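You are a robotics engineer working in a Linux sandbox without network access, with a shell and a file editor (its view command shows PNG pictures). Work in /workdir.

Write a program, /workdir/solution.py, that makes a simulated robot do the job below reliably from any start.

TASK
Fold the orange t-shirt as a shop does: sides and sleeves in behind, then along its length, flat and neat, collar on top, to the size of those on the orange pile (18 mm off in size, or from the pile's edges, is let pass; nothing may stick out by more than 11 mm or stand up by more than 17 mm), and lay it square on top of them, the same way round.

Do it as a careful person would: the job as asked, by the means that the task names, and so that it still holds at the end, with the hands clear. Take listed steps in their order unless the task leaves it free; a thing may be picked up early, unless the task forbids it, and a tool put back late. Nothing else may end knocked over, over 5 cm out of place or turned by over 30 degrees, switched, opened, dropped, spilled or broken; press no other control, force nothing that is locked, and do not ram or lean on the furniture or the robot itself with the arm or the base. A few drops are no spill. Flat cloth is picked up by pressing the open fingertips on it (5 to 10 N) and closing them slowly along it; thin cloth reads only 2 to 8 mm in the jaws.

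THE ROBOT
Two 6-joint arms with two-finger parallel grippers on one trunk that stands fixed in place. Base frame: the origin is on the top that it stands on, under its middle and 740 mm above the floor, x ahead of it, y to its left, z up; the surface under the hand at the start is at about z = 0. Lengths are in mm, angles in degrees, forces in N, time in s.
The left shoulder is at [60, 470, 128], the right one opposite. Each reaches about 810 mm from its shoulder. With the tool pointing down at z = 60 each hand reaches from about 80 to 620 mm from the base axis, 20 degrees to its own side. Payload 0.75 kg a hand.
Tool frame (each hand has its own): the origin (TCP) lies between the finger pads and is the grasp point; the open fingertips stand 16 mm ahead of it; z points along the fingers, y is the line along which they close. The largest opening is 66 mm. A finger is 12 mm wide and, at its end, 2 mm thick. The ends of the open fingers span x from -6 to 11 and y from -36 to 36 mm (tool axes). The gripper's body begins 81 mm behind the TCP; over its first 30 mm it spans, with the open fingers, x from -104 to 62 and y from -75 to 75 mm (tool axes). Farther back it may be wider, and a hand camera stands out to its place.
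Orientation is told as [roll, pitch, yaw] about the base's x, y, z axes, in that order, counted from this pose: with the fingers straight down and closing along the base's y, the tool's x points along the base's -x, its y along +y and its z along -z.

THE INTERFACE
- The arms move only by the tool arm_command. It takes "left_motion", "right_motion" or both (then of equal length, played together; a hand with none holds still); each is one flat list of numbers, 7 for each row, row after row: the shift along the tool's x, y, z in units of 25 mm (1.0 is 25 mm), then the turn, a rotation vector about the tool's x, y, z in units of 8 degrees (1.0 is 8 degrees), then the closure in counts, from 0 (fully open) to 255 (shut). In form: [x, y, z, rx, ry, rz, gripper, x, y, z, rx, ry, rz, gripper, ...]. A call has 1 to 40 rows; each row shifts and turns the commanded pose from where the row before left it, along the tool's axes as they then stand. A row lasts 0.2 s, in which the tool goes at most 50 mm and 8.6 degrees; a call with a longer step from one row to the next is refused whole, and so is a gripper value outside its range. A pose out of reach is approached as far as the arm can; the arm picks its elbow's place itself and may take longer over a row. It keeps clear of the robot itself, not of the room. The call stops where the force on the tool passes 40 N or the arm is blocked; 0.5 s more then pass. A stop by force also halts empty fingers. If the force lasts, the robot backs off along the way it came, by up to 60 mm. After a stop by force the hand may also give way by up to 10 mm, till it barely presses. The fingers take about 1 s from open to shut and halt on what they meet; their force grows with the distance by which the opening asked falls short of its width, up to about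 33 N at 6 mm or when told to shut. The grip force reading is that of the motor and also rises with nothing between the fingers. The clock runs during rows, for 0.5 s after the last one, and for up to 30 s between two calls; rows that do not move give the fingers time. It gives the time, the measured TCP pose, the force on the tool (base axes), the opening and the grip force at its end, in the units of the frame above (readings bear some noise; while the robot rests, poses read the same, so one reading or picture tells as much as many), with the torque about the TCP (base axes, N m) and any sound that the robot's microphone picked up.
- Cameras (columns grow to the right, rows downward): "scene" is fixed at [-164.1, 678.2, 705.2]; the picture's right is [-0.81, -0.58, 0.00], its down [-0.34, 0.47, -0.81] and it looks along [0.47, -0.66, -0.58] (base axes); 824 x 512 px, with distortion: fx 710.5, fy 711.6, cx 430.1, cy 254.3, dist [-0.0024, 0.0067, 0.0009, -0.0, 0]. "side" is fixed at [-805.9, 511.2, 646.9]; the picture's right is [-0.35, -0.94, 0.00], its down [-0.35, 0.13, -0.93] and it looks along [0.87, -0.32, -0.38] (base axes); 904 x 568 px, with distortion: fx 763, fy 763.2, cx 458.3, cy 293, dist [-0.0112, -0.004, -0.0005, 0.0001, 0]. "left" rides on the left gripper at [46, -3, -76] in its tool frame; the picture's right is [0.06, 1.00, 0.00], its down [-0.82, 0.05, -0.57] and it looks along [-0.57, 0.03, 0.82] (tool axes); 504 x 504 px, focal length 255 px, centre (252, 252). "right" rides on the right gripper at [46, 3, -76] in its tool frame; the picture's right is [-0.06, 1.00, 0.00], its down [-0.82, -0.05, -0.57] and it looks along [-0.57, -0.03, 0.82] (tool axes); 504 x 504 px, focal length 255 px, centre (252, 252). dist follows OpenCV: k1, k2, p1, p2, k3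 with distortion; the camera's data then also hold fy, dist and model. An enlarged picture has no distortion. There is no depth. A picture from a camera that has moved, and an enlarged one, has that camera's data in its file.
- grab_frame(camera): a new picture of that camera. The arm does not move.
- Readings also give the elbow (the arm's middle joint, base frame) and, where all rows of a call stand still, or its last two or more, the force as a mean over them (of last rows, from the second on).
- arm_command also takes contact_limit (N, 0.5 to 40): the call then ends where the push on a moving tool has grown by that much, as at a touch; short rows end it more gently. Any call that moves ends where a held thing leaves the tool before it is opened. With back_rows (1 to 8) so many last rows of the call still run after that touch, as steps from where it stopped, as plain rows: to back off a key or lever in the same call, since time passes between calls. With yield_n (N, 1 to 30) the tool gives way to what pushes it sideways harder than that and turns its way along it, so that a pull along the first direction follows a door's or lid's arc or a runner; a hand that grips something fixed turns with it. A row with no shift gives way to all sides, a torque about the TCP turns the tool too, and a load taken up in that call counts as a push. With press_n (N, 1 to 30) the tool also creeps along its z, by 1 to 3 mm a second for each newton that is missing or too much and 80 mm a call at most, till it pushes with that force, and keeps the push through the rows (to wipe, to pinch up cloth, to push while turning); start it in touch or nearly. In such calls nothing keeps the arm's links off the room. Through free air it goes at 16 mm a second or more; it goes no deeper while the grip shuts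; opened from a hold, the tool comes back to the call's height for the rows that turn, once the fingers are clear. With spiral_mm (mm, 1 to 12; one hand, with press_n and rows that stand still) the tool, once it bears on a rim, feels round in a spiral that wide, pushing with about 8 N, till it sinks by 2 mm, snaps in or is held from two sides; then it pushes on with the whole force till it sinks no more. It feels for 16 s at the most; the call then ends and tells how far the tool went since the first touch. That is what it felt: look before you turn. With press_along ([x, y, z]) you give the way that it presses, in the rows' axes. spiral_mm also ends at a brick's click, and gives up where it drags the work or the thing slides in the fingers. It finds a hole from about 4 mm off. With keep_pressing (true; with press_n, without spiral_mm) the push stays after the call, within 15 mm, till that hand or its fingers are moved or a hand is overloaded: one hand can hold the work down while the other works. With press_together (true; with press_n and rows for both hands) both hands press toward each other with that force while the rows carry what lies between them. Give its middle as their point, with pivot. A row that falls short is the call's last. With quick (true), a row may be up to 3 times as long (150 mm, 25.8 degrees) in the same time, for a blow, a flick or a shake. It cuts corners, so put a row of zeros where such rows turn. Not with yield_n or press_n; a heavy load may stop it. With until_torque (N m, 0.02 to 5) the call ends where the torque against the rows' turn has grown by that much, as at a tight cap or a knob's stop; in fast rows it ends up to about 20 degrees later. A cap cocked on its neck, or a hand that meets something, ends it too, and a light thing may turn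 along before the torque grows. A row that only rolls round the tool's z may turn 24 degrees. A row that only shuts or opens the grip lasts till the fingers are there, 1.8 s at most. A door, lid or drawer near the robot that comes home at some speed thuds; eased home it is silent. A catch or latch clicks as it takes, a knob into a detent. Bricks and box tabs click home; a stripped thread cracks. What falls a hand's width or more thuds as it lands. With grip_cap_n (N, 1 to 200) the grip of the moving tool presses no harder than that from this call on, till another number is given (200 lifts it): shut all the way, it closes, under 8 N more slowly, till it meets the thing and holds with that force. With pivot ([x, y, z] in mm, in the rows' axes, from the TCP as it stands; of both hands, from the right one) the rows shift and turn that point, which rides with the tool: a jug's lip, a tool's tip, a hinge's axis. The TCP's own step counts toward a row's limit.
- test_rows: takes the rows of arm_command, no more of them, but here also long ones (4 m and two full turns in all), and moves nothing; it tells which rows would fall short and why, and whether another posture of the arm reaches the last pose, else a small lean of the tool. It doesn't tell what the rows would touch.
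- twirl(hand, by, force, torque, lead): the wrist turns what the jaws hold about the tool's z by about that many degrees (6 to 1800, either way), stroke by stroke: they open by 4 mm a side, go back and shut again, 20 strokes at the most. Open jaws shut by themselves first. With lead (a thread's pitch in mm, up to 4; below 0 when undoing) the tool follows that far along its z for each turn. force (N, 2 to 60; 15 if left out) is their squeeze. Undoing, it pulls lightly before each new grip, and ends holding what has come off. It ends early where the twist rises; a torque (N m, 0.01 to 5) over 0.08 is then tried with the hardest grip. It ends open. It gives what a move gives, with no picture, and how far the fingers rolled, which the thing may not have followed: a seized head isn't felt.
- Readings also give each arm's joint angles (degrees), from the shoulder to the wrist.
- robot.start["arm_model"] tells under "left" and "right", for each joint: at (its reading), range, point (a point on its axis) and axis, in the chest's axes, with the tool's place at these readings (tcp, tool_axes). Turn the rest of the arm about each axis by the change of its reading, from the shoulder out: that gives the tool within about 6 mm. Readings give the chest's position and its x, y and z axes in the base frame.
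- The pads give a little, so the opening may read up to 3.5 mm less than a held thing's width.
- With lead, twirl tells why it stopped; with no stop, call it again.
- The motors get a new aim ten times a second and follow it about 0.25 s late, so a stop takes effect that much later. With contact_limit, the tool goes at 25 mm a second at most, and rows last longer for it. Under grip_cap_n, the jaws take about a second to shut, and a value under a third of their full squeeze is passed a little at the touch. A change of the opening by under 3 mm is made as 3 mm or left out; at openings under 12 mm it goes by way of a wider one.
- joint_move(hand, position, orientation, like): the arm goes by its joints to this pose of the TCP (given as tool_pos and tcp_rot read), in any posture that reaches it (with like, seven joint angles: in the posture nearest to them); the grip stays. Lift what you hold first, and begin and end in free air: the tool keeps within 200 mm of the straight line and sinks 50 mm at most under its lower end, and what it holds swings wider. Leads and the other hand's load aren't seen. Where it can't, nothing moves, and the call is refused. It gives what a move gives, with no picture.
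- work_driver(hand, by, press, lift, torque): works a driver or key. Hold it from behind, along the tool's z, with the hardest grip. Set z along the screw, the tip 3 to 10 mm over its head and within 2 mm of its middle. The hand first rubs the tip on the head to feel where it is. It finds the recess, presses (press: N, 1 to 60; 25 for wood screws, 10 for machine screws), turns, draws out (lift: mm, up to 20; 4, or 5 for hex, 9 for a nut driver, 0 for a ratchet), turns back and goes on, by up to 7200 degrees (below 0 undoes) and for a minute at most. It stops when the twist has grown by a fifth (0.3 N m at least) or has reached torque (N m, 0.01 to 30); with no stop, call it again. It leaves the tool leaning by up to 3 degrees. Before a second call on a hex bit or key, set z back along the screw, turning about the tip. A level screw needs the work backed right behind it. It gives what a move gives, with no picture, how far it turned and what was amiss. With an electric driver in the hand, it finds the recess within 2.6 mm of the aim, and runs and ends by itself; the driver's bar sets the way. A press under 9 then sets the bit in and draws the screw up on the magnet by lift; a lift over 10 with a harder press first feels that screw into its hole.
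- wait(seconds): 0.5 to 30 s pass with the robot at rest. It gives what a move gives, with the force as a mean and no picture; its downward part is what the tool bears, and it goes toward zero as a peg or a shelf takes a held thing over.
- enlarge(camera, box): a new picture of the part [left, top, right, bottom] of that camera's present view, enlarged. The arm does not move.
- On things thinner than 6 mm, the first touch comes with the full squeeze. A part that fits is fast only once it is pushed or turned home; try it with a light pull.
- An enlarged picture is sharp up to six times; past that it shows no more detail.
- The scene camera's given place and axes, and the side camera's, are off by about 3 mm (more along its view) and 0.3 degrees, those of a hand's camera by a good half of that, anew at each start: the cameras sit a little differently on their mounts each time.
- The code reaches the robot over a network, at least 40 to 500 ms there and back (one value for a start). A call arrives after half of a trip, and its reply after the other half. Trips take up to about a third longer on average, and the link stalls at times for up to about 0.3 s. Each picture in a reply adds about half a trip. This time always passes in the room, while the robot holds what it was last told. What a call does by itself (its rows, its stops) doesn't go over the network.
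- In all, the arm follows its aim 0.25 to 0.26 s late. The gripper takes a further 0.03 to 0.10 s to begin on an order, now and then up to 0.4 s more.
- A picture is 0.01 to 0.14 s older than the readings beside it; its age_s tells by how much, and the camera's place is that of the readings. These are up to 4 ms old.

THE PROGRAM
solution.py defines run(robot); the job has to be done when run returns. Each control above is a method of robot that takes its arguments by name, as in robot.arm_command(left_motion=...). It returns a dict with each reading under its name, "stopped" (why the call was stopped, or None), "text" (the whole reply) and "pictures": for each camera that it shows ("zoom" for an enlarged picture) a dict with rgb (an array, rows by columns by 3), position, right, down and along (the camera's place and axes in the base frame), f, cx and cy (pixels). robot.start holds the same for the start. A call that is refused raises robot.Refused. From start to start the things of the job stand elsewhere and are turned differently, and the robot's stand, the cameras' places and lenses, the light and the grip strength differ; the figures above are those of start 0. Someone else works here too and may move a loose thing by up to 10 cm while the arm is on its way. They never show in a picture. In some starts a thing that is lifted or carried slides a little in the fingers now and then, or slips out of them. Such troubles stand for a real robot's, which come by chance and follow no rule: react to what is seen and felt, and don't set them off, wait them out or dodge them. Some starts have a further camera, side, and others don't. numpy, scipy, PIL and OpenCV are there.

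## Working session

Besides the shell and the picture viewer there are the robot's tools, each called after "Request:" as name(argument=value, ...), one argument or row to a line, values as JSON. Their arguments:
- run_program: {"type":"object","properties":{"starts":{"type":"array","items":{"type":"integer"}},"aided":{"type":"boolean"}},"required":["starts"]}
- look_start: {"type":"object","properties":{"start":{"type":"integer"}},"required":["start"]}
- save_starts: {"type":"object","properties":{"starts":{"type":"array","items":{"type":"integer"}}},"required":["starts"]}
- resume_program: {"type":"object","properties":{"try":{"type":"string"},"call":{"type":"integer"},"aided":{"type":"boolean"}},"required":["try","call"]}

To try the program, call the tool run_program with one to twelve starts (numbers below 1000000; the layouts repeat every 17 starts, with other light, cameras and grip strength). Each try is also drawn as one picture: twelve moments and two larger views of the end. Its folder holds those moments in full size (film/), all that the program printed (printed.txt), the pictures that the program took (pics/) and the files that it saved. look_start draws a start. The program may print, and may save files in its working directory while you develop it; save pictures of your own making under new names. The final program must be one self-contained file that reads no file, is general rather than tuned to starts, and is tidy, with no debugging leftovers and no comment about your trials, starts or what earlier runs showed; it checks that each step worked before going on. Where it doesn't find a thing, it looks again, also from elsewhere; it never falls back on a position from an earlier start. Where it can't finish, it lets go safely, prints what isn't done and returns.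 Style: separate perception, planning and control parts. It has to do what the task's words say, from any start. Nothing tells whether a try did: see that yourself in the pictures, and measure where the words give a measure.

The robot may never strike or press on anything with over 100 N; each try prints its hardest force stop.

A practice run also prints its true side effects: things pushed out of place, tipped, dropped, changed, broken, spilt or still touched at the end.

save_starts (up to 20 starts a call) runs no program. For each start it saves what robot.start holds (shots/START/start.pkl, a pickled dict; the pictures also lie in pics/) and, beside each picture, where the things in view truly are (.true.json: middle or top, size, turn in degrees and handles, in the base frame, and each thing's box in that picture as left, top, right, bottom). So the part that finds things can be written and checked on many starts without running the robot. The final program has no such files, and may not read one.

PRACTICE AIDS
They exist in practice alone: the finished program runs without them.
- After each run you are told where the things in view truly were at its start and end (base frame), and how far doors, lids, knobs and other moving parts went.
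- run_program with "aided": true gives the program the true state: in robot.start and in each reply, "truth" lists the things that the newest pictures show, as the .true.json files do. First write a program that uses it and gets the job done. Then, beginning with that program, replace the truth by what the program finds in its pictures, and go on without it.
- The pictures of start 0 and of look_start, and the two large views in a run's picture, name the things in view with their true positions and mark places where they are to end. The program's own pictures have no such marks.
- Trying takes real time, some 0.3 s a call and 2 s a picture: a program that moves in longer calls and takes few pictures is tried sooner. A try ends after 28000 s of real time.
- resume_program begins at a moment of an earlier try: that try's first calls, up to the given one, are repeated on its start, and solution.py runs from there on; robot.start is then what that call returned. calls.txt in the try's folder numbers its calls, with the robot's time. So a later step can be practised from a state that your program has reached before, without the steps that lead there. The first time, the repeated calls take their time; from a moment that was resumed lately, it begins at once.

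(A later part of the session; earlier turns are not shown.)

View /tmp/m0.png

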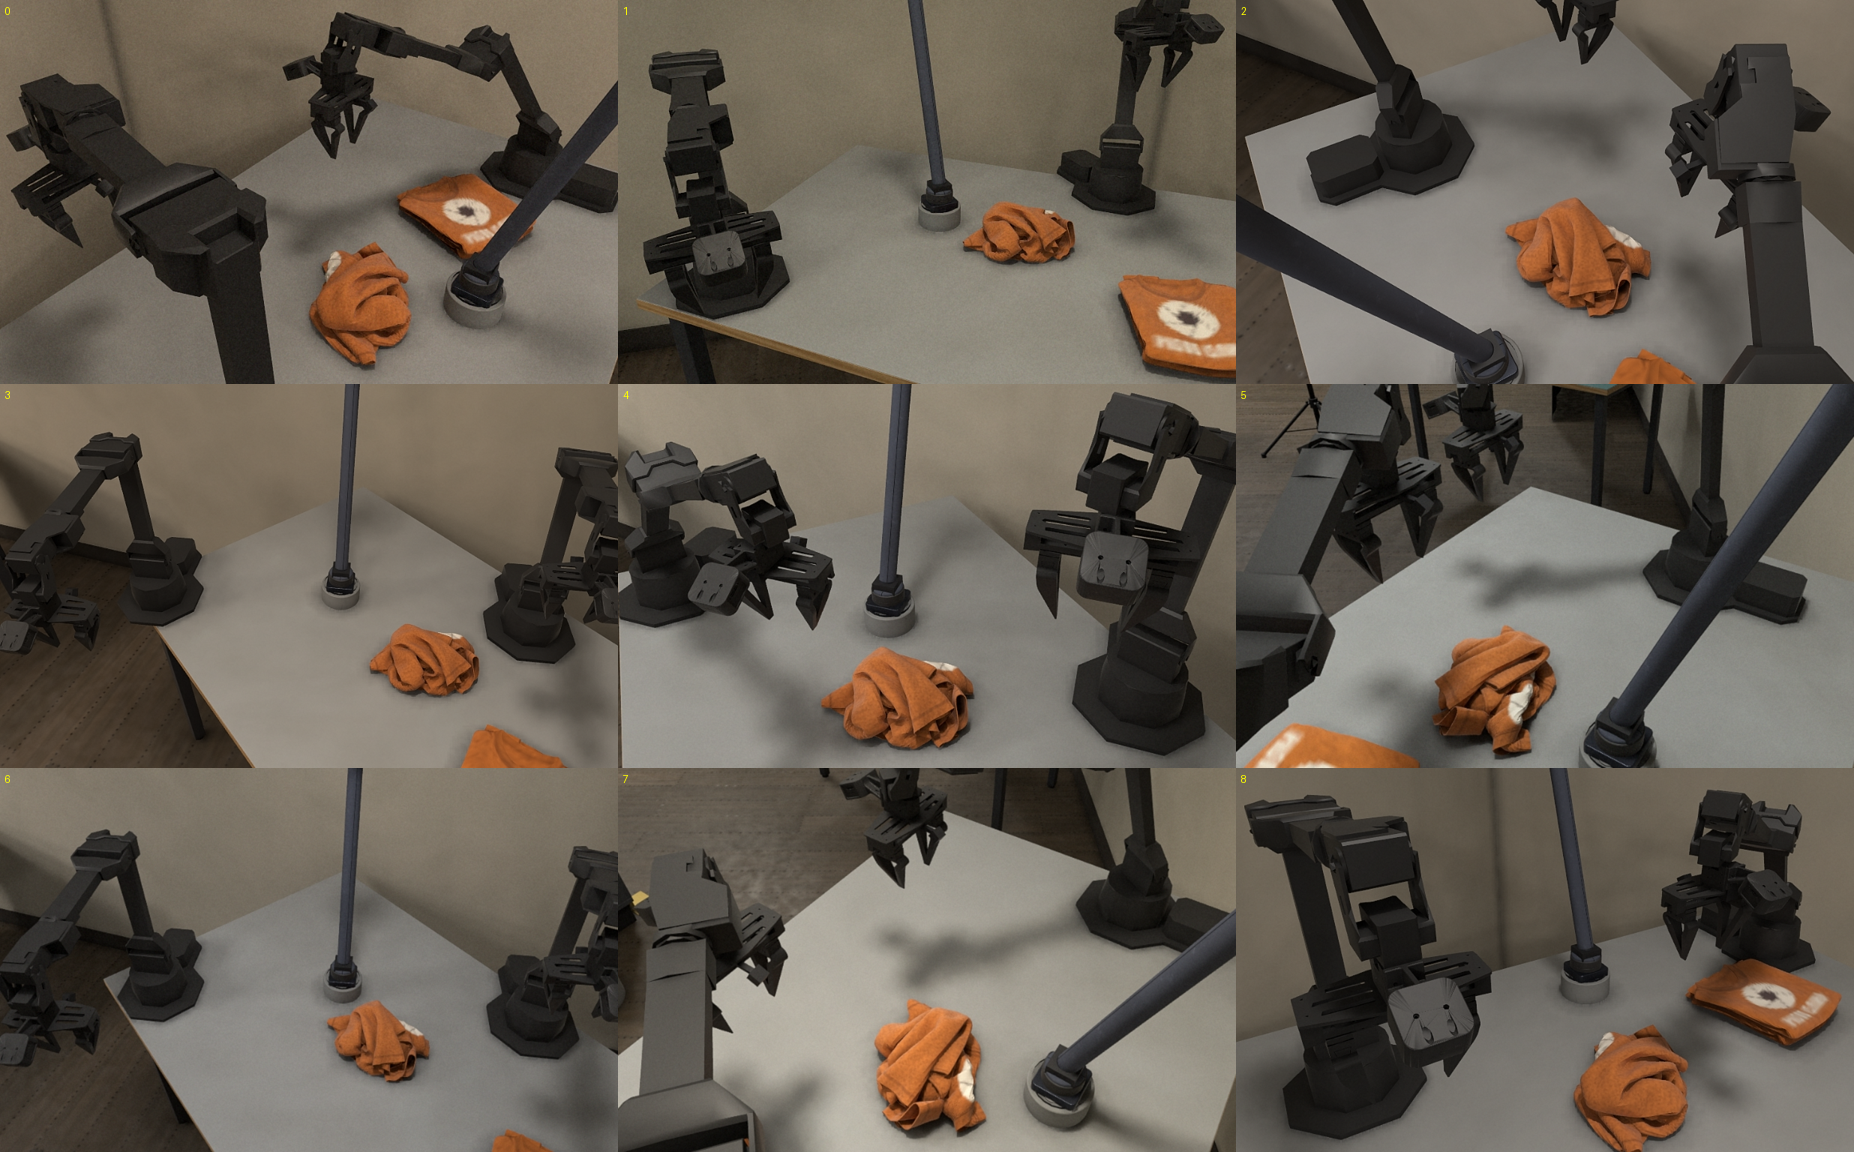

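View /tmp/m1.png

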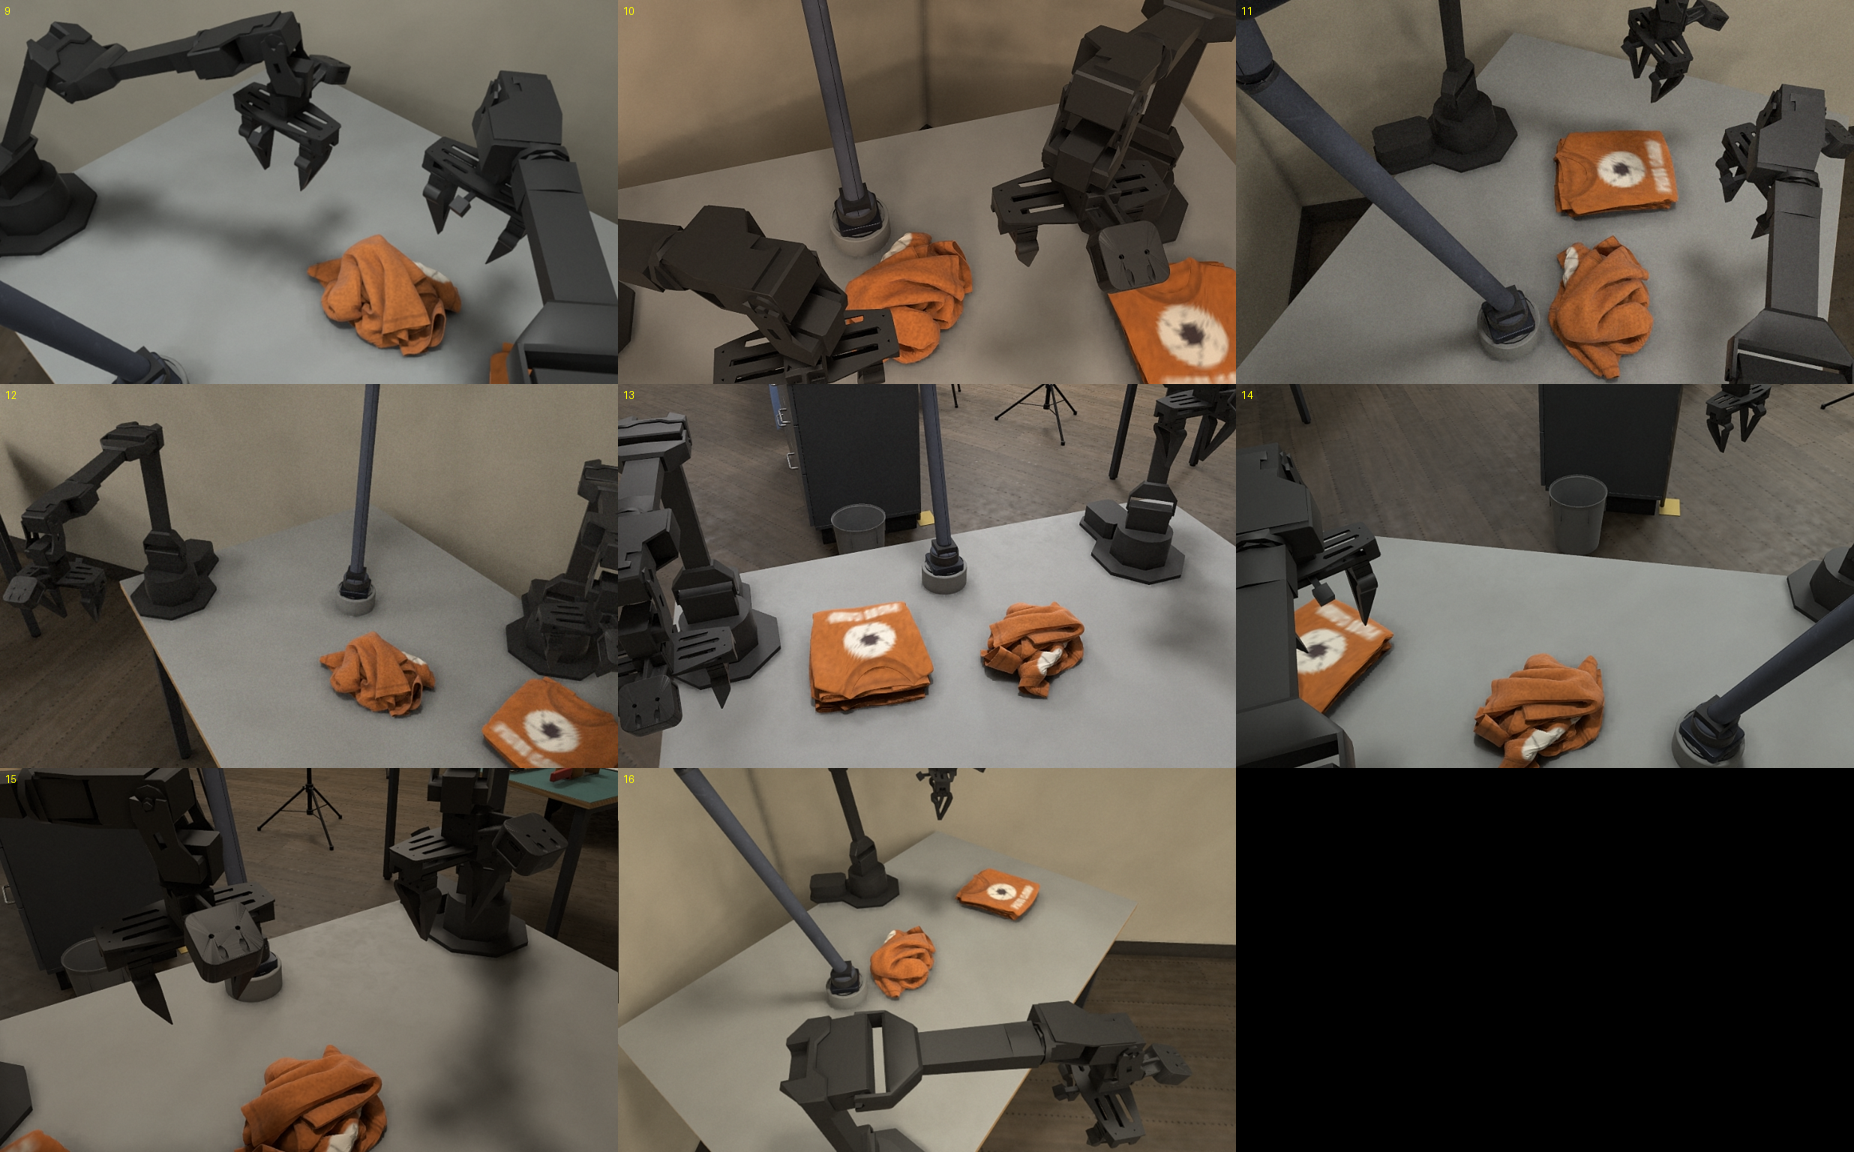

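```bash
cd /workdir; python3 -c "
from PIL import Image, ImageDraw
import glob,os
W,H=470,295
M=Image.new('RGB',(W*4,H*5))
for j in range(17):
    im=Image.open(f'shots/{j}/pics/000_side.png').convert('RGB')
    im=im.resize((W,H)); ImageDraw.Draw(im).text((5,5),str(j),fill='yellow')
    M.paste(im,((j%4)*W,(j//4)*H))
M.save(f'/tmp/m0.png')
"
mkdir -p dev; cat > dev/ortho.py <<'E'
import numpy as np, cv2, pickle
def project(p,P):
    d=P-p['position']; z=d@p['along']; x=d@p['right']/z; y=d@p['down']/z
    if 'dist' in p:
        k1,k2,p1,p2,k3=p['dist']; r2=x*x+y*y; s=1+k1*r2+k2*r2*r2+k3*r2**3
        x,y=x*s+2*p1*x*y+p2*(r2+2*x*x), y*s+p1*(r2+2*y*y)+2*p2*x*y
    u=p['f']*x+p['cx']; v=p.get('fy',p['f'])*y+p['cy']
    u[z<1]=-1e4
    return u,v
def ortho(p,z=0,xr=(-500,1000),yr=(-900,900),s=4):
    xs=np.arange(xr[1],xr[0],-s); ys=np.arange(yr[1],yr[0],-s)
    X,Y=np.meshgrid(xs,ys,indexing='ij')
    u,v=project(p,np.stack([X,Y,np.full(X.shape,z)],-1).astype(float))
    return cv2.remap(p['rgb'],u.astype('f4'),v.astype('f4'),cv2.INTER_LINEAR)
if __name__=='__main__':
    T=[]
    for i in range(17):
        d=pickle.load(open(f'shots/{i}/start.pkl','rb'))
        a=ortho(d['pictures']['side']); b=ortho(d['pictures']['scene'])
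        o=np.where(a.sum(-1,keepdims=True)>0,a,b).copy()
        for x in range(-400,1001,200): cv2.line(o,(0,(1000-x)//4),(449,(1000-x)//4),(0,255,0) if x==0 else (90,120,90),1)
        for y in range(-800,801,200): cv2.line(o,((900-y)//4,0),((900-y)//4,374),(0,255,0) if y==0 else (90,120,90),1)
        cv2.putText(o,str(i),(5,20),0,0.7,(255,255,0),2)
        T.append(o); print(i,d['pictures']['side']['position'],d['pictures']['side']['f'])
    T+= [T[0]*0]*3
    cv2.imwrite('/tmp/m1.png',np.vstack([np.hstack(T[k*4:k*4+4]) for k in range(5)])[...,::-1])
E
python3 dev/ortho.py
```

```text
0 [-805.9  511.2  646.9] 763.0
1 [947.4 492.4 495. ] 763.0
2 [775.  228.6 471.4] 763.0
3 [ 791.4 -723.6  559.9] 763.0
4 [ 800.4 -369.9  366.2] 763.0
5 [ -79.4 -720.8  427.9] 763.0
6 [ 876.9 -743.9  400.2] 763.0
7 [806.1 227.8 418.9] 763.0
8 [797.6 217.5 407.2] 763.0
9 [ 825.2 -335.7  374.1] 729.5
10 [-140.4  627.4  445.3] 763.0
11 [883.3 334.1 425.1] 763.0
12 [1564.7  401.3  391.9] 763.0
13 [-336.1  578.9  518.7] 763.0
14 [1204.   -62.   426.6] 727.1
15 [-313.9 -449.9  384.7] 763.0
16 [1165.1  -49.   473.9] 763.0
```

View /tmp/m0.png

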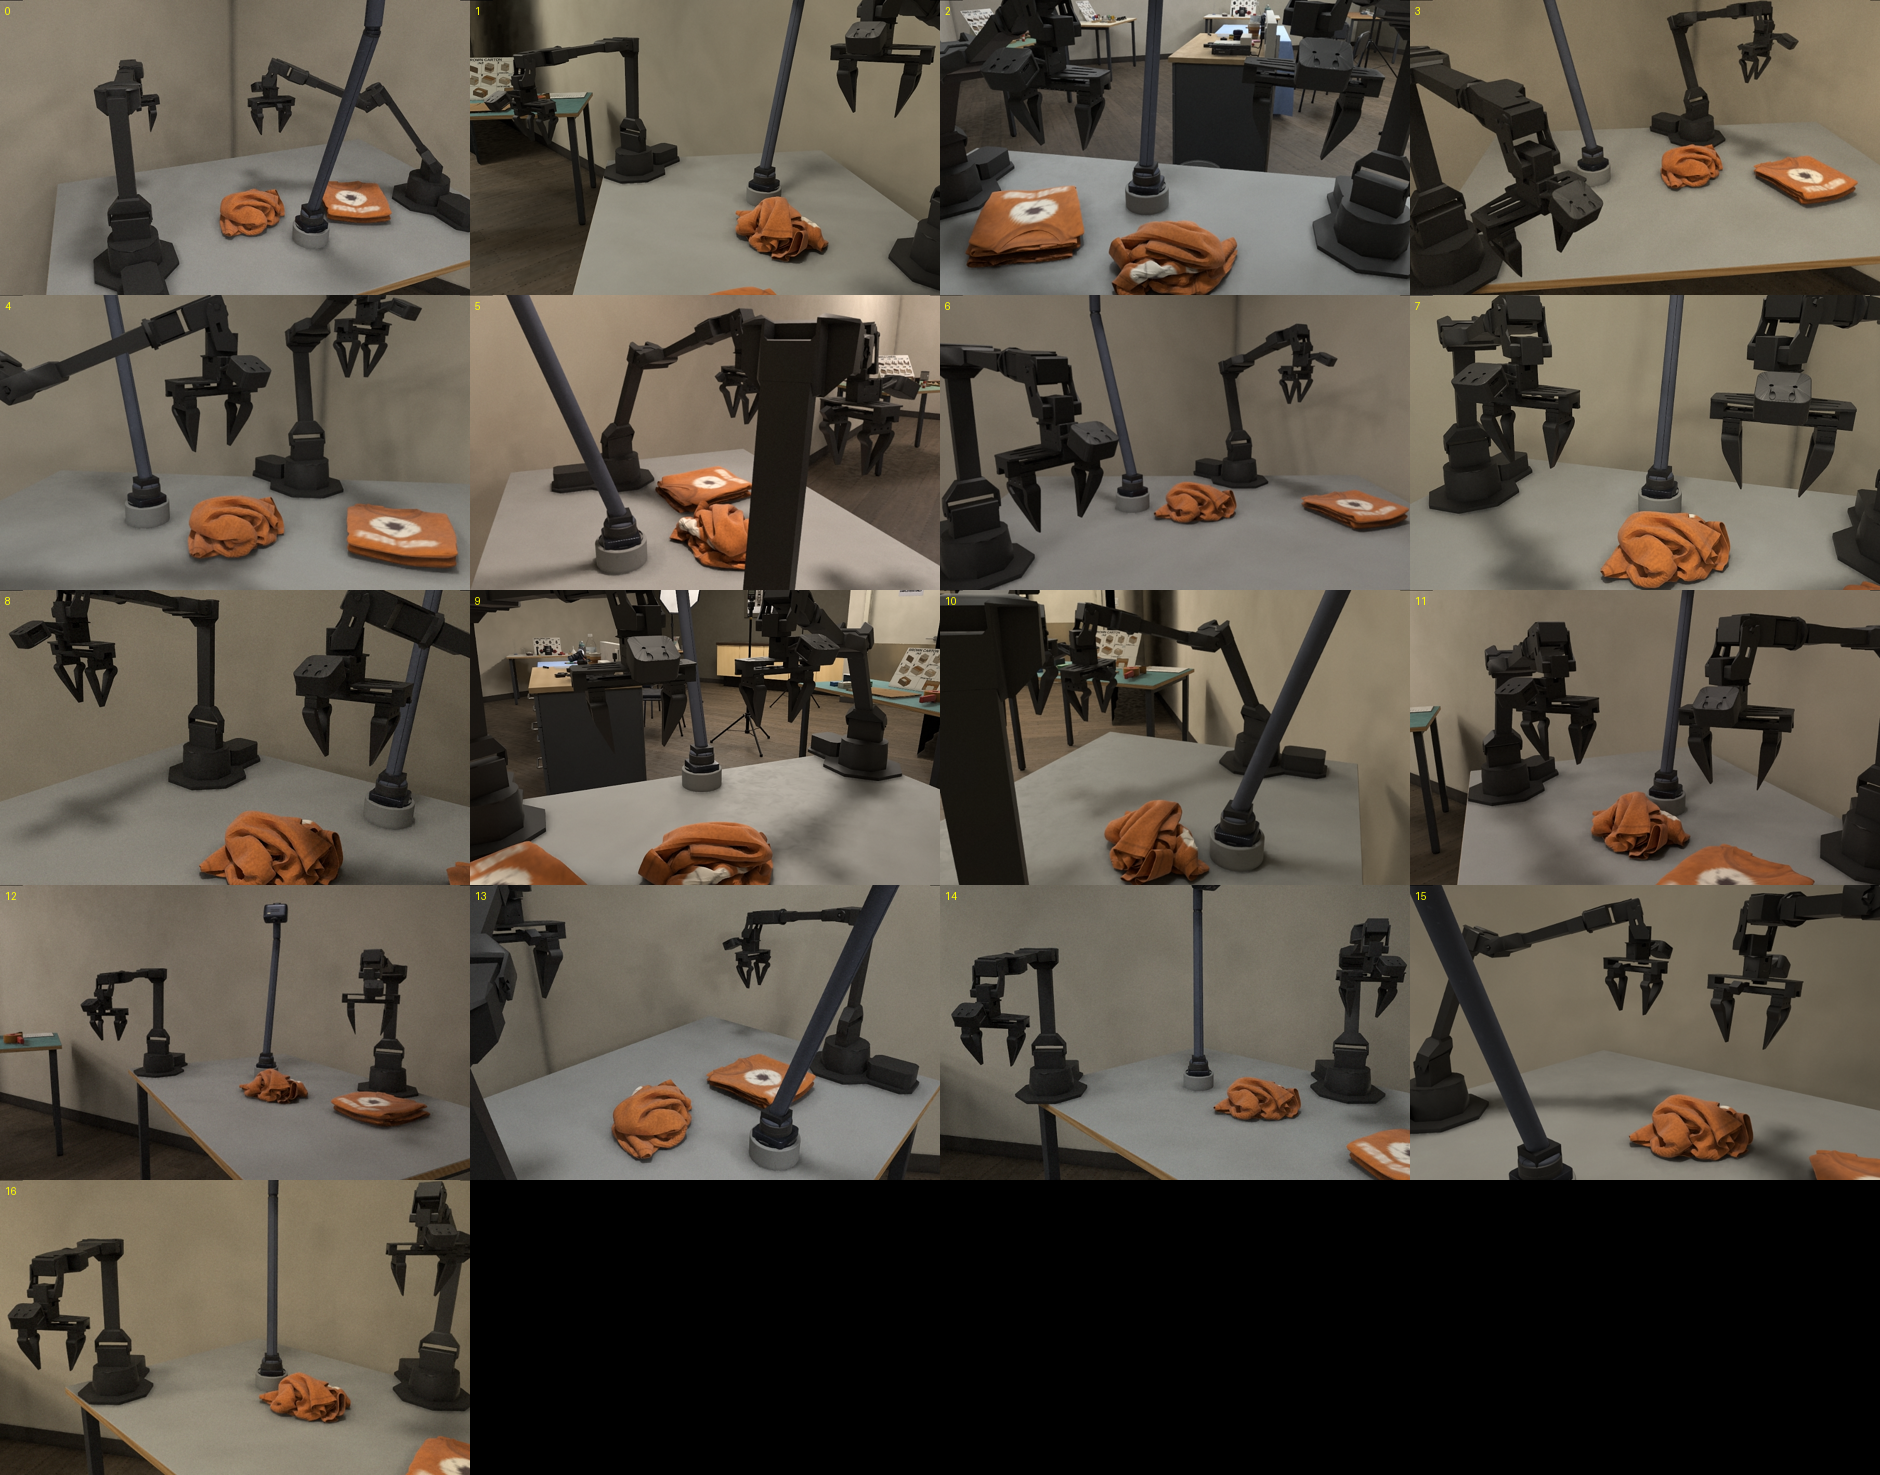

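View /tmp/m1.png

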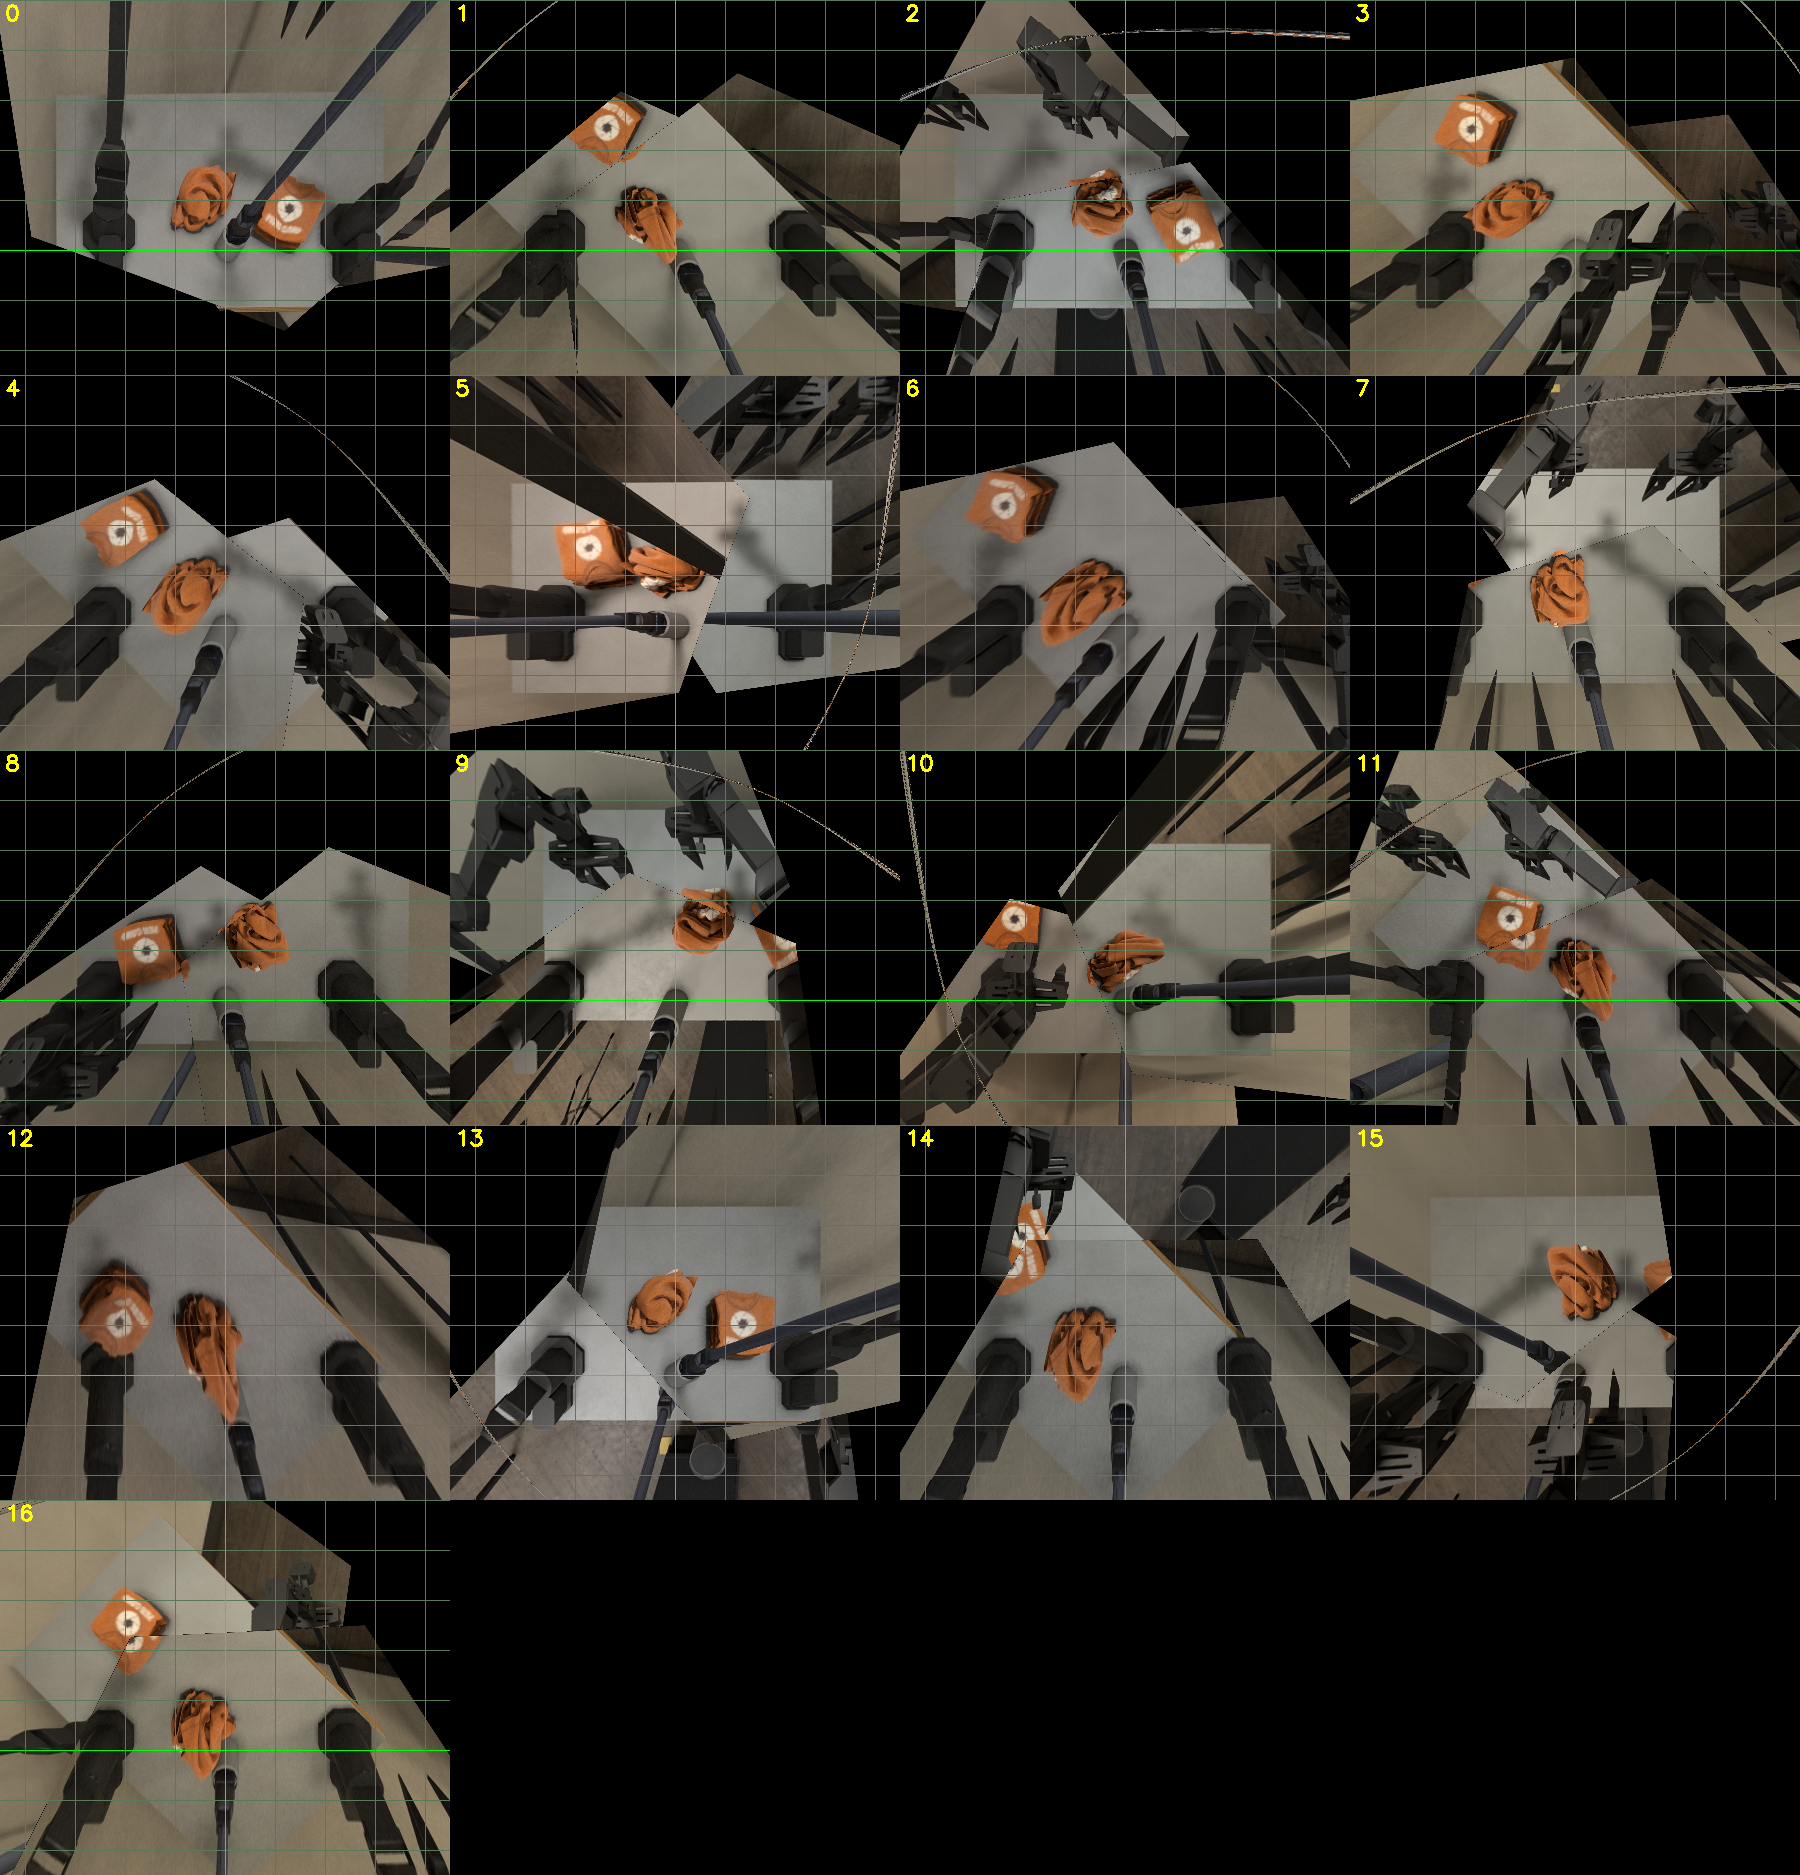

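```bash
cd /workdir; cat > dev/lib0.py <<'E'
import time, pickle
import numpy as np, cv2
from scipy.spatial.transform import Rotation as Rot, Slerp
R0=np.diag([-1.,1.,-1.])
SH={'left':np.array([60.,470.,128.]),'right':np.array([60.,-470.,128.])}
def rpy2R(r): return Rot.from_euler('xyz',r,degrees=True).as_matrix()@R0
def R2rpy(R): return Rot.from_matrix(R@R0).as_euler('xyz',degrees=True)
def unit(v): v=np.asarray(v,float); return v/np.linalg.norm(v)
def frame(z,y):
    z=unit(z); y=np.asarray(y,float); y=unit(y-z*(y@z)); return np.column_stack([np.cross(y,z),y,z])
def radial(hand,p,tilt,spin=0):
    d=np.array(p[:2],float)-SH[hand][:2]; a=np.degrees(np.arctan2(d[1],d[0]))
    return rpy2R([0,-tilt,a])@Rot.from_euler('z',spin,degrees=True).as_matrix()
class Bot:
    def __init__(s,robot):
        s.r=robot; s.last=robot.start; s.grip={h:0 if robot.start[h+'_finger_gap']>40 else 255 for h in SH}; s.log=[]
    def pose(s,h): return np.array(s.last[h+'_tool_pos']),rpy2R(s.last[h+'_tcp_rot'])
    def call(s,name,**k):
        t=time.time(); o=getattr(s.r,name)(**k); dt=time.time()-t
        if 'left_tool_pos' in o: s.last=o
        print(f"{name} real {dt:.1f} t={o.get('time_s')} stop={o.get('stopped')} pics={list(o.get('pictures',{}))}",*[f"\n    {h}: {o[h+'_tool_pos']} {o[h+'_tcp_rot']} F{o[h+'_wrist_force']} gap {o[h+'_finger_gap']} q{o[h+'_joint angles']}" for h in SH if h+'_tool_pos' in o],flush=True)
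        s.log.append((name,k,o)); return o
    def go(s,speed=40,hold=0,opts={},**goals):
        n=1; P={}
        for h,(p,R) in goals.items():
            p0,Ra=s.pose(h); P[h]=(p0,Ra,np.array(p,float),R)
            n=max(n,int(np.ceil(np.linalg.norm(p-p0)/speed)),int(np.ceil(np.degrees(Rot.from_matrix(Ra.T@R).magnitude())/8)))
        k={}
        for h,(p0,Ra,p,R) in P.items():
            rv=Rot.from_matrix(Ra.T@R).as_rotvec()/n; Rc=Ra; rows=[]
            for i in range(n):
                rows+=list(Rc.T@(p-p0)/n/25)+list(np.degrees(rv)/8)+[s.grip[h]]
                Rc=Rc@Rot.from_rotvec(rv).as_matrix()
            rows+=([0]*6+[s.grip[h]])*hold
            k[h+'_motion']=[float(x) for x in rows]
            print('  goal',h,np.round(p,1),np.round(R2rpy(R),1))
        return s.call('arm_command',**k,**opts)
    def fingers(s,n=1,opts={},**g):
        k={}
        for h,v in g.items():
            k[h+'_motion']=[float(x) for i in range(n) for x in [0]*6+[round(s.grip[h]+(v-s.grip[h])*(i+1)/n)]]
            s.grip[h]=v
        return s.call('arm_command',**k,**opts)
    def save(s):
        pickle.dump(s.log,open('log.pkl','wb'))
E
cat > dev/e1.py <<'E'
def run(robot):
    b=Bot(robot)
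    print(robot.start['truth'])
    o=b.fingers(left=0); print(o['text']); print(list(o))
    o=b.fingers(left=0)
    o=b.fingers(left=0)
    pl=np.array([300,250,450.]); pr=np.array([300,-250,450.])
    b.go(left=(pl,radial('left',pl,0)),right=(pr,radial('right',pr,0)))
    b.fingers(left=0,right=0)
    o=b.call('grab_frame',camera='left'); print(o['text'])
    o=b.call('grab_frame',camera='right')
    c=np.array(robot.start['truth'][0]['centre'] if isinstance(robot.start['truth'],list) else [161,112,30.])
    p=np.array([c[0],c[1],150.])
    b.go(left=(p,radial('left',p,0)))
    p[2]=45
    b.go(left=(p,radial('left',p,0)),speed=20)
    b.fingers(left=255)
    p=np.array([c[0]+30,c[1],350.])
    b.go(left=(p,radial('left',p,20)))
    p=np.array([300,60,620.])
    pr=np.array([300,-350,350.])
    b.go(left=(p,radial('left',p,90)),right=(pr,radial('right',pr,45)))
    b.call('wait',seconds=2)
    for c in ('scene','side','right','left'): o=b.call('grab_frame',camera=c)
    print(o.get('truth'))
    b.save()
E
cat dev/lib0.py dev/e1.py > solution.py
```

```text
(no output)
```

Request:
run_program(
  starts=[0],
  aided=true,
)

```text
start 0: the program ran to its end; ended at 21 s after 17 calls; force stops 0; side effects: camp tee is still touched; picture: runs/003_start0/film.png
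truly, at the start (base frame, mm): orange t-shirt middle [161.0, 112.0, 30.0], its own corners (two of the hem, then the upper outer ends) [[84.0, 135.0, 2.0], [149.0, 83.0, 4.0], [147.0, 26.0, 1.0], [109.0, 203.0, 1.0]], the middle of its top edge [260.0, 84.0, 9.0], 18% lying open; folded orange t-shirt middle [115.0, -216.0, 31.0], turned -113.0 degrees; folded orange t-shirt middle [121.0, -223.0, 10.0], turned -116.0 degrees
truly, at the end (base frame, mm): orange t-shirt middle [318.0, 33.0, 558.0], its own corners (two of the hem, then the upper outer ends) [[248.0, -20.0, 560.0], [286.0, -3.0, 632.0], [358.0, -43.0, 558.0], [291.0, 13.0, 314.0]], the middle of its top edge [377.0, -16.0, 510.0], 10% lying open; folded orange t-shirt middle [115.0, -216.0, 31.0], turned -113.0 degrees; folded orange t-shirt middle [121.0, -223.0, 10.0], turned -116.0 degrees
.4, 56.6, 0.1] 
    right: [299.0, -169.7, 373.8] [0.1, 0.3, 28.4] F[2.6, 3.1, 0.4] gap 66.0 q[51.3, 16.1, 0.0, 38.5, 0.3, 125.7, 23.1]
arm_command real 22.0 t=12.6 stop=None pics=[] 
    left: [159.9, 112.0, 43.7] [0.1, -0.2, -74.6] F[0.7, -3.0, 3.2] gap 10.8 q[74.5, 12.0, 0.0, 111.5, -0.1, 56.3, -0.1] 
    right: [298.9, -169.7, 374.4] [0.2, 0.3, 28.4] F[2.8, 2.1, 0.5] gap 66.0 q[51.3, 16.0, 0.0, 38.5, 0.3, 125.7, 23.1]
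  goal left [191. 112. 350.] [ -0.  -20.  -69.9]
arm_command real 20.1 t=14.8 stop=None pics=[] 
    left: [192.9, 110.8, 340.1] [0.0, -18.5, -70.1] F[-1.1, 2.1, -4.7] gap 10.8 q[69.6, -4.4, 0.0, 75.4, 0.2, 90.6, -0.6] 
    right: [298.8, -169.8, 374.7] [0.2, 0.2, 28.4] F[1.9, 3.3, 0.9] gap 66.0 q[51.3, 16.0, 0.0, 38.5, 0.3, 125.7, 23.1]
solution.py:67: UserWarning: Gimbal lock detected. Setting third angle to zero since it is not possible to uniquely determine all angles.
  b.go(left=(p,radial('left',p,90)),right=(pr,radial('right',pr,45)))
  goal left [300.  60. 620.] [-59.7 -90.    0. ]
  goal right [ 300. -350.  350.] [ -0.  -45.   26.6]
arm_command real 26.4 t=17.6 stop=None pics=[] 
    left: [297.5, 65.0, 623.5] [-70.8, -89.6, 11.1] F[-4.5, 5.2, -9.4] gap 10.5 q[59.6, -3.7, 0.0, 53.7, 0.2, 40.2, 0.2] 
    right: [295.2, -351.6, 351.6] [0.6, -45.8, 26.0] F[2.2, 2.7, 3.9] gap 66.0 q[26.7, -43.1, 0.0, 113.0, 0.1, 64.3, 0.4]
wait real 16.6 t=20.4 stop=None pics=[] 
    left: [297.4, 65.1, 624.9] [-103.3, -89.6, 43.7] F[-3.4, 5.5, -8.7] gap 10.5 q[59.6, -3.6, 0.0, 53.4, 0.2, 40.2, 0.2] 
    right: [295.0, -351.4, 351.1] [0.7, -45.8, 26.0] F[1.9, 1.6, 3.9] gap 66.0 q[26.7, -43.1, 0.0, 113.1, 0.2, 64.3, 0.4]
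grab_frame real 2.5 t=None stop=None pics=['scene']
grab_frame real 3.2 t=None stop=None pics=['side']
grab_frame real 2.5 t=None stop=None pics=['right']
grab_frame real 2.8 t=None stop=None pics=['left']
[{'name': 'orange t-shirt', 'centre': [318.0, 33.0, 558.0], 'corners': [[278.0, 93.0, 643.0], [243.0, -12.0, 564.0], [374.0, -41.0, 563.0], [414.0, 33.0, 454.0]], 'top_z': 705.0, 'own_corners': [[249.0, -20.0, 560.0], [286.0, -3.0, 632.0], [359.0, -43.0, 558.0], [292.0, 13.0, 314.0]], 'lies_open': 0.1, 'neck': [378.0, -15.0, 510.0]}, {'name': 'folded orange t-shirt', 'centre': [115.0, -216.0, 31.0], 'size': [215.0, 244.0, 21.0], 'yaw': -113.0, 'tilt': 0, 'foot_top_z': [21.0, 41.0]}, {'name': 'folded orange t-shirt', 'centre': [121.0, -223.0, 10.0], 'size': [215.0, 244.0, 21.0], 'yaw': -116.0, 'tilt': 0, 'foot_top_z': [-2.0, 22.0]}]
```

```bash
cd /workdir; ls -R runs/003_start0 | head -50; head -c 5500 runs/003_start0/printed.txt | tail -c 4800; cut -c1-150 runs/003_start0/calls.txt
```

```text
runs/003_start0:
calls.txt
film
film.png
log.pkl
pics
printed.txt
solution.py

runs/003_start0/film:
00_0s.png
01_0s.png
02_6s.png
03_6s.png
04_13s.png
05_13s.png
06_18s.png
07_18s.png
08_21s.png
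09_21s.png
10_21s.png
11_21s.png

runs/003_start0/pics:
000_left.json
000_left.png
000_right.json
000_right.png
000_scene.json
000_scene.png
000_side.json
000_side.png
007_left.json
007_left.png
008_right.json
008_right.png
017_scene.json
017_scene.png
018_side.json
018_side.png
019_right.json
019_right.png
020_left.json
020_left.png
.0, 1.0, 0.0] F[3.1, -1.1, 2.1] gap 66.0 q[11.5, 4.9, 0.0, 82.8, 0.2, 93.3, 11.4] 
    right: [289.4, -7.2, 236.3] [-0.6, 0.3, 0.1] F[-4.3, -9.8, -5.7] gap 66.0 q[63.6, 42.8, 0.0, 21.8, 0.1, 116.0, 63.5]
time_s: 0.9
left_tool_pos: [433.7, 393.5, 234.5]
left_tcp_rot: [0.0, 1.0, 0.0]
left_wrist_force: [3.1, -1.1, 2.1]
left_mean force: [2.27, -0.91, 1.73]
left_wrist_torque: [0.1, 0.07, 0.03]
left_finger_gap: 66.0
left_gripper_force: 0.1
left_joint angles: [11.5, 4.9, 0.0, 82.8, 0.2, 93.3, 11.4]
left_elbow: [143.1, 453.1, 422.1]
right_tool_pos: [289.4, -7.2, 236.3]
right_tcp_rot: [-0.6, 0.3, 0.1]
right_wrist_force: [-4.3, -9.8, -5.7]
right_mean force: [-4.2, -9.21, -4.75]
right_wrist_torque: [0.19, -0.01, 0.01]
right_finger_gap: 66.0
right_gripper_force: 0.1
right_joint angles: [63.6, 42.8, 0.0, 21.8, 0.1, 116.0, 63.5]
right_elbow: [170.2, -248.0, 307.8]
left joints allow a turn about the tool's z of: [180.0, -160.0]
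chest position: [-0.1, 0.1, 127.9]
chest axes: [[1.0, 0.0, 0.0], [0.0, 1.0, 0.0], [0.0, 0.0, 1.0]]
['stopped', 'text', 'time_s', 'left_tool_pos', 'left_tcp_rot', 'left_wrist_force', 'left_mean force', 'left_wrist_torque', 'left_finger_gap', 'left_gripper_force', 'left_joint angles', 'left_elbow', 'right_tool_pos', 'right_tcp_rot', 'right_wrist_force', 'right_mean force', 'right_wrist_torque', 'right_finger_gap', 'right_gripper_force', 'right_joint angles', 'right_elbow', "left joints allow a turn about the tool's z of", 'chest position', 'chest axes', 'truth', 'pictures']
arm_command real 0.8 t=1.7 stop=None pics=[] 
    left: [433.6, 393.5, 234.4] [0.0, 1.0, 0.0] F[2.5, -0.8, 2.2] gap 66.0 q[11.4, 4.9, 0.0, 82.8, 0.2, 93.3, 11.4] 
    right: [289.4, -7.2, 236.4] [-0.5, 0.3, 0.1] F[-4.1, -9.3, -4.9] gap 66.0 q[63.6, 42.8, 0.0, 21.8, 0.1, 116.0, 63.5]
arm_command real 0.9 t=2.6 stop=None pics=[] 
    left: [433.6, 393.6, 234.4] [0.0, 1.0, 0.0] F[2.1, -0.6, 1.6] gap 66.0 q[11.4, 4.9, 0.0, 82.8, 0.2, 93.3, 11.4] 
    right: [289.4, -7.2, 236.5] [-0.5, 0.3, 0.1] F[-4.0, -8.9, -3.9] gap 66.0 q[63.6, 42.8, 0.0, 21.8, 0.1, 116.0, 63.5]
  goal left [300. 250. 450.] [  0.    0.  -42.5]
  goal right [ 300. -250.  450.] [ 0.   0.  42.5]
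arm_command real 1.9 t=4.7 stop=None pics=[] 
    left: [330.3, 285.6, 397.5] [0.4, 0.0, -32.1] F[-7.2, 5.0, -9.1] gap 66.0 q[34.5, 4.6, 0.0, 49.7, -0.5, 125.7, 2.1] 
    right: [299.9, -168.9, 371.3] [0.0, 0.7, 28.2] F[4.0, 4.1, 1.7] gap 66.0 q[51.3, 16.4, 0.0, 38.6, 0.4, 125.7, 23.3]
arm_command real 0.7 t=5.6 stop=None pics=[] 
    left: [330.2, 285.6, 398.0] [0.4, 0.0, -32.1] F[-6.6, 5.2, -8.7] gap 66.0 q[34.5, 4.7, 0.0, 49.5, -0.5, 125.9, 2.1] 
    right: [299.2, -169.5, 373.1] [0.1, 0.5, 28.4] F[2.3, 3.1, -0.5] gap 66.0 q[51.3, 16.2, 0.0, 38.5, 0.4, 125.7, 23.1]
grab_frame real 1.8 t=None stop=None pics=['left']
taken
grab_frame real 0.9 t=None stop=None pics=['right']
  goal left [161. 112. 150.] [  0.    0.  -74.2]
arm_command real 2.8 t=8.6 stop=None pics=[] 
    left: [162.2, 110.0, 153.0] [0.6, -0.3, -74.3] F[0.5, -0.2, 3.0] gap 66.0 q[74.5, 4.2, 0.0, 99.3, -0.6, 76.2, 0.2] 
    right: [299.1, -169.6, 373.5] [0.1, 0.4, 28.4] F[1.8, 3.3, 0.2] gap 66.0 q[51.3, 16.1, 0.0, 38.5, 0.4, 125.7, 23.1]
  goal left [161. 112.  45.] [  0.    0.  -74.2]
arm_command real 8.3 t=10.5 stop=None pics=[] 
    left: [160.4, 111.9, 45.7] [0.4, -0.3, -74.7] F[-0.4, -1.5, 5.4] gap 66.0 q[74.5, 11.8, 0.0, 111.3, -0.4, 56.6, 0.1] 
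    right: [299.0, -169.7, 373.8] [0.1, 0.3, 28.4] F[2.6, 3.1, 0.4] gap 66.0 q[51.3, 16.1, 0.0, 38.5, 0.3, 125.7, 23.1]
arm_command real 22.0 t=12.6 stop=None pics=[] 
    left: [159.9, 112.0, 43.7] [0.1, -0.2, -74.6] F[0.7, -3.0, 3.2] gap 10.8 q[74.5, 12.0, 0.0, 111.5, -0.1, 56.3, -0.1] 
    right: [298.9, -169.7, 374.4] [0.2, 0.3, 28.4] F[2.8, 2.1, 0.5] gap 66.0 q[51.3, 16.0, 0.0, 38.5, 0.3, 125.7, 23.1]
  goal left [191. 112. 350.] [ -0.  -20.  -69.9]
arm_command real 20.1 t=14.8 stop=None pics=[] 
    left: [192.9, 110.8, 340.1] [0.0, -18.5, -70.1] F[-1.1, 2.1, -4.7] gap 10.8 q[69.6, -4.4, 0.0, 75.4, 0.2, 90.6, -0.6] 
    right: [298.8, -169.8, 374.7] [0.2, 0.2, 28.4] F[1.9, 3.3, 0.9] gap 66.0 q[51.3, 16.0, 0.0, 38.5, 0.3, 125.7, 23.1]
solution.py:67: UserWarning: Gimbal lock detected. Setting third angle to zero since it is not possible to uniquely determine all angles.
  b.go(left=(p,radial('left',p,90)),right=(pr,radial('right',pr,45)))
  goal left [300.  60. 620.] [-59.7 -90.    0. ]
  goal right [ 300. -350.  350.] [ -0.  -45.   26.6]
arm_command real 26.4 t=17.6 stop=None pics=[] 
    left: [297.5, 65.0, 623.5] [-70.8, -89.6, 11.1] F[-4.5, 5.2, -9.4] gap 10.5 q[59.6, -3.7, 0.0, 53.7, 0.2, 40.2, 0.2] 
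    right: [295.2, -351.6, 351.6] [0.6, -45.8, 26.0] F[2.2, 2.7, 3.9] gap 66.0 q[26.7, -43.1, 0.0, 113.0, 0.1, 64.3, 0.4]
wait real 16.6 t=20.4 stop=None pics=[1 0.9 s arm_command
2 1.7 s arm_command
3 2.6 s arm_command
4 4.7 s arm_command
5 5.6 s arm_command
6 5.7 s grab_frame
7 6.0 s grab_frame
8 8.6 s arm_command
9 10.5 s arm_command
10 12.6 s arm_command
11 14.8 s arm_command
12 17.6 s arm_command
13 20.4 s wait
14 20.5 s grab_frame
15 20.8 s grab_frame
16 21.1 s grab_frame
17 21.3 s grab_frame
```

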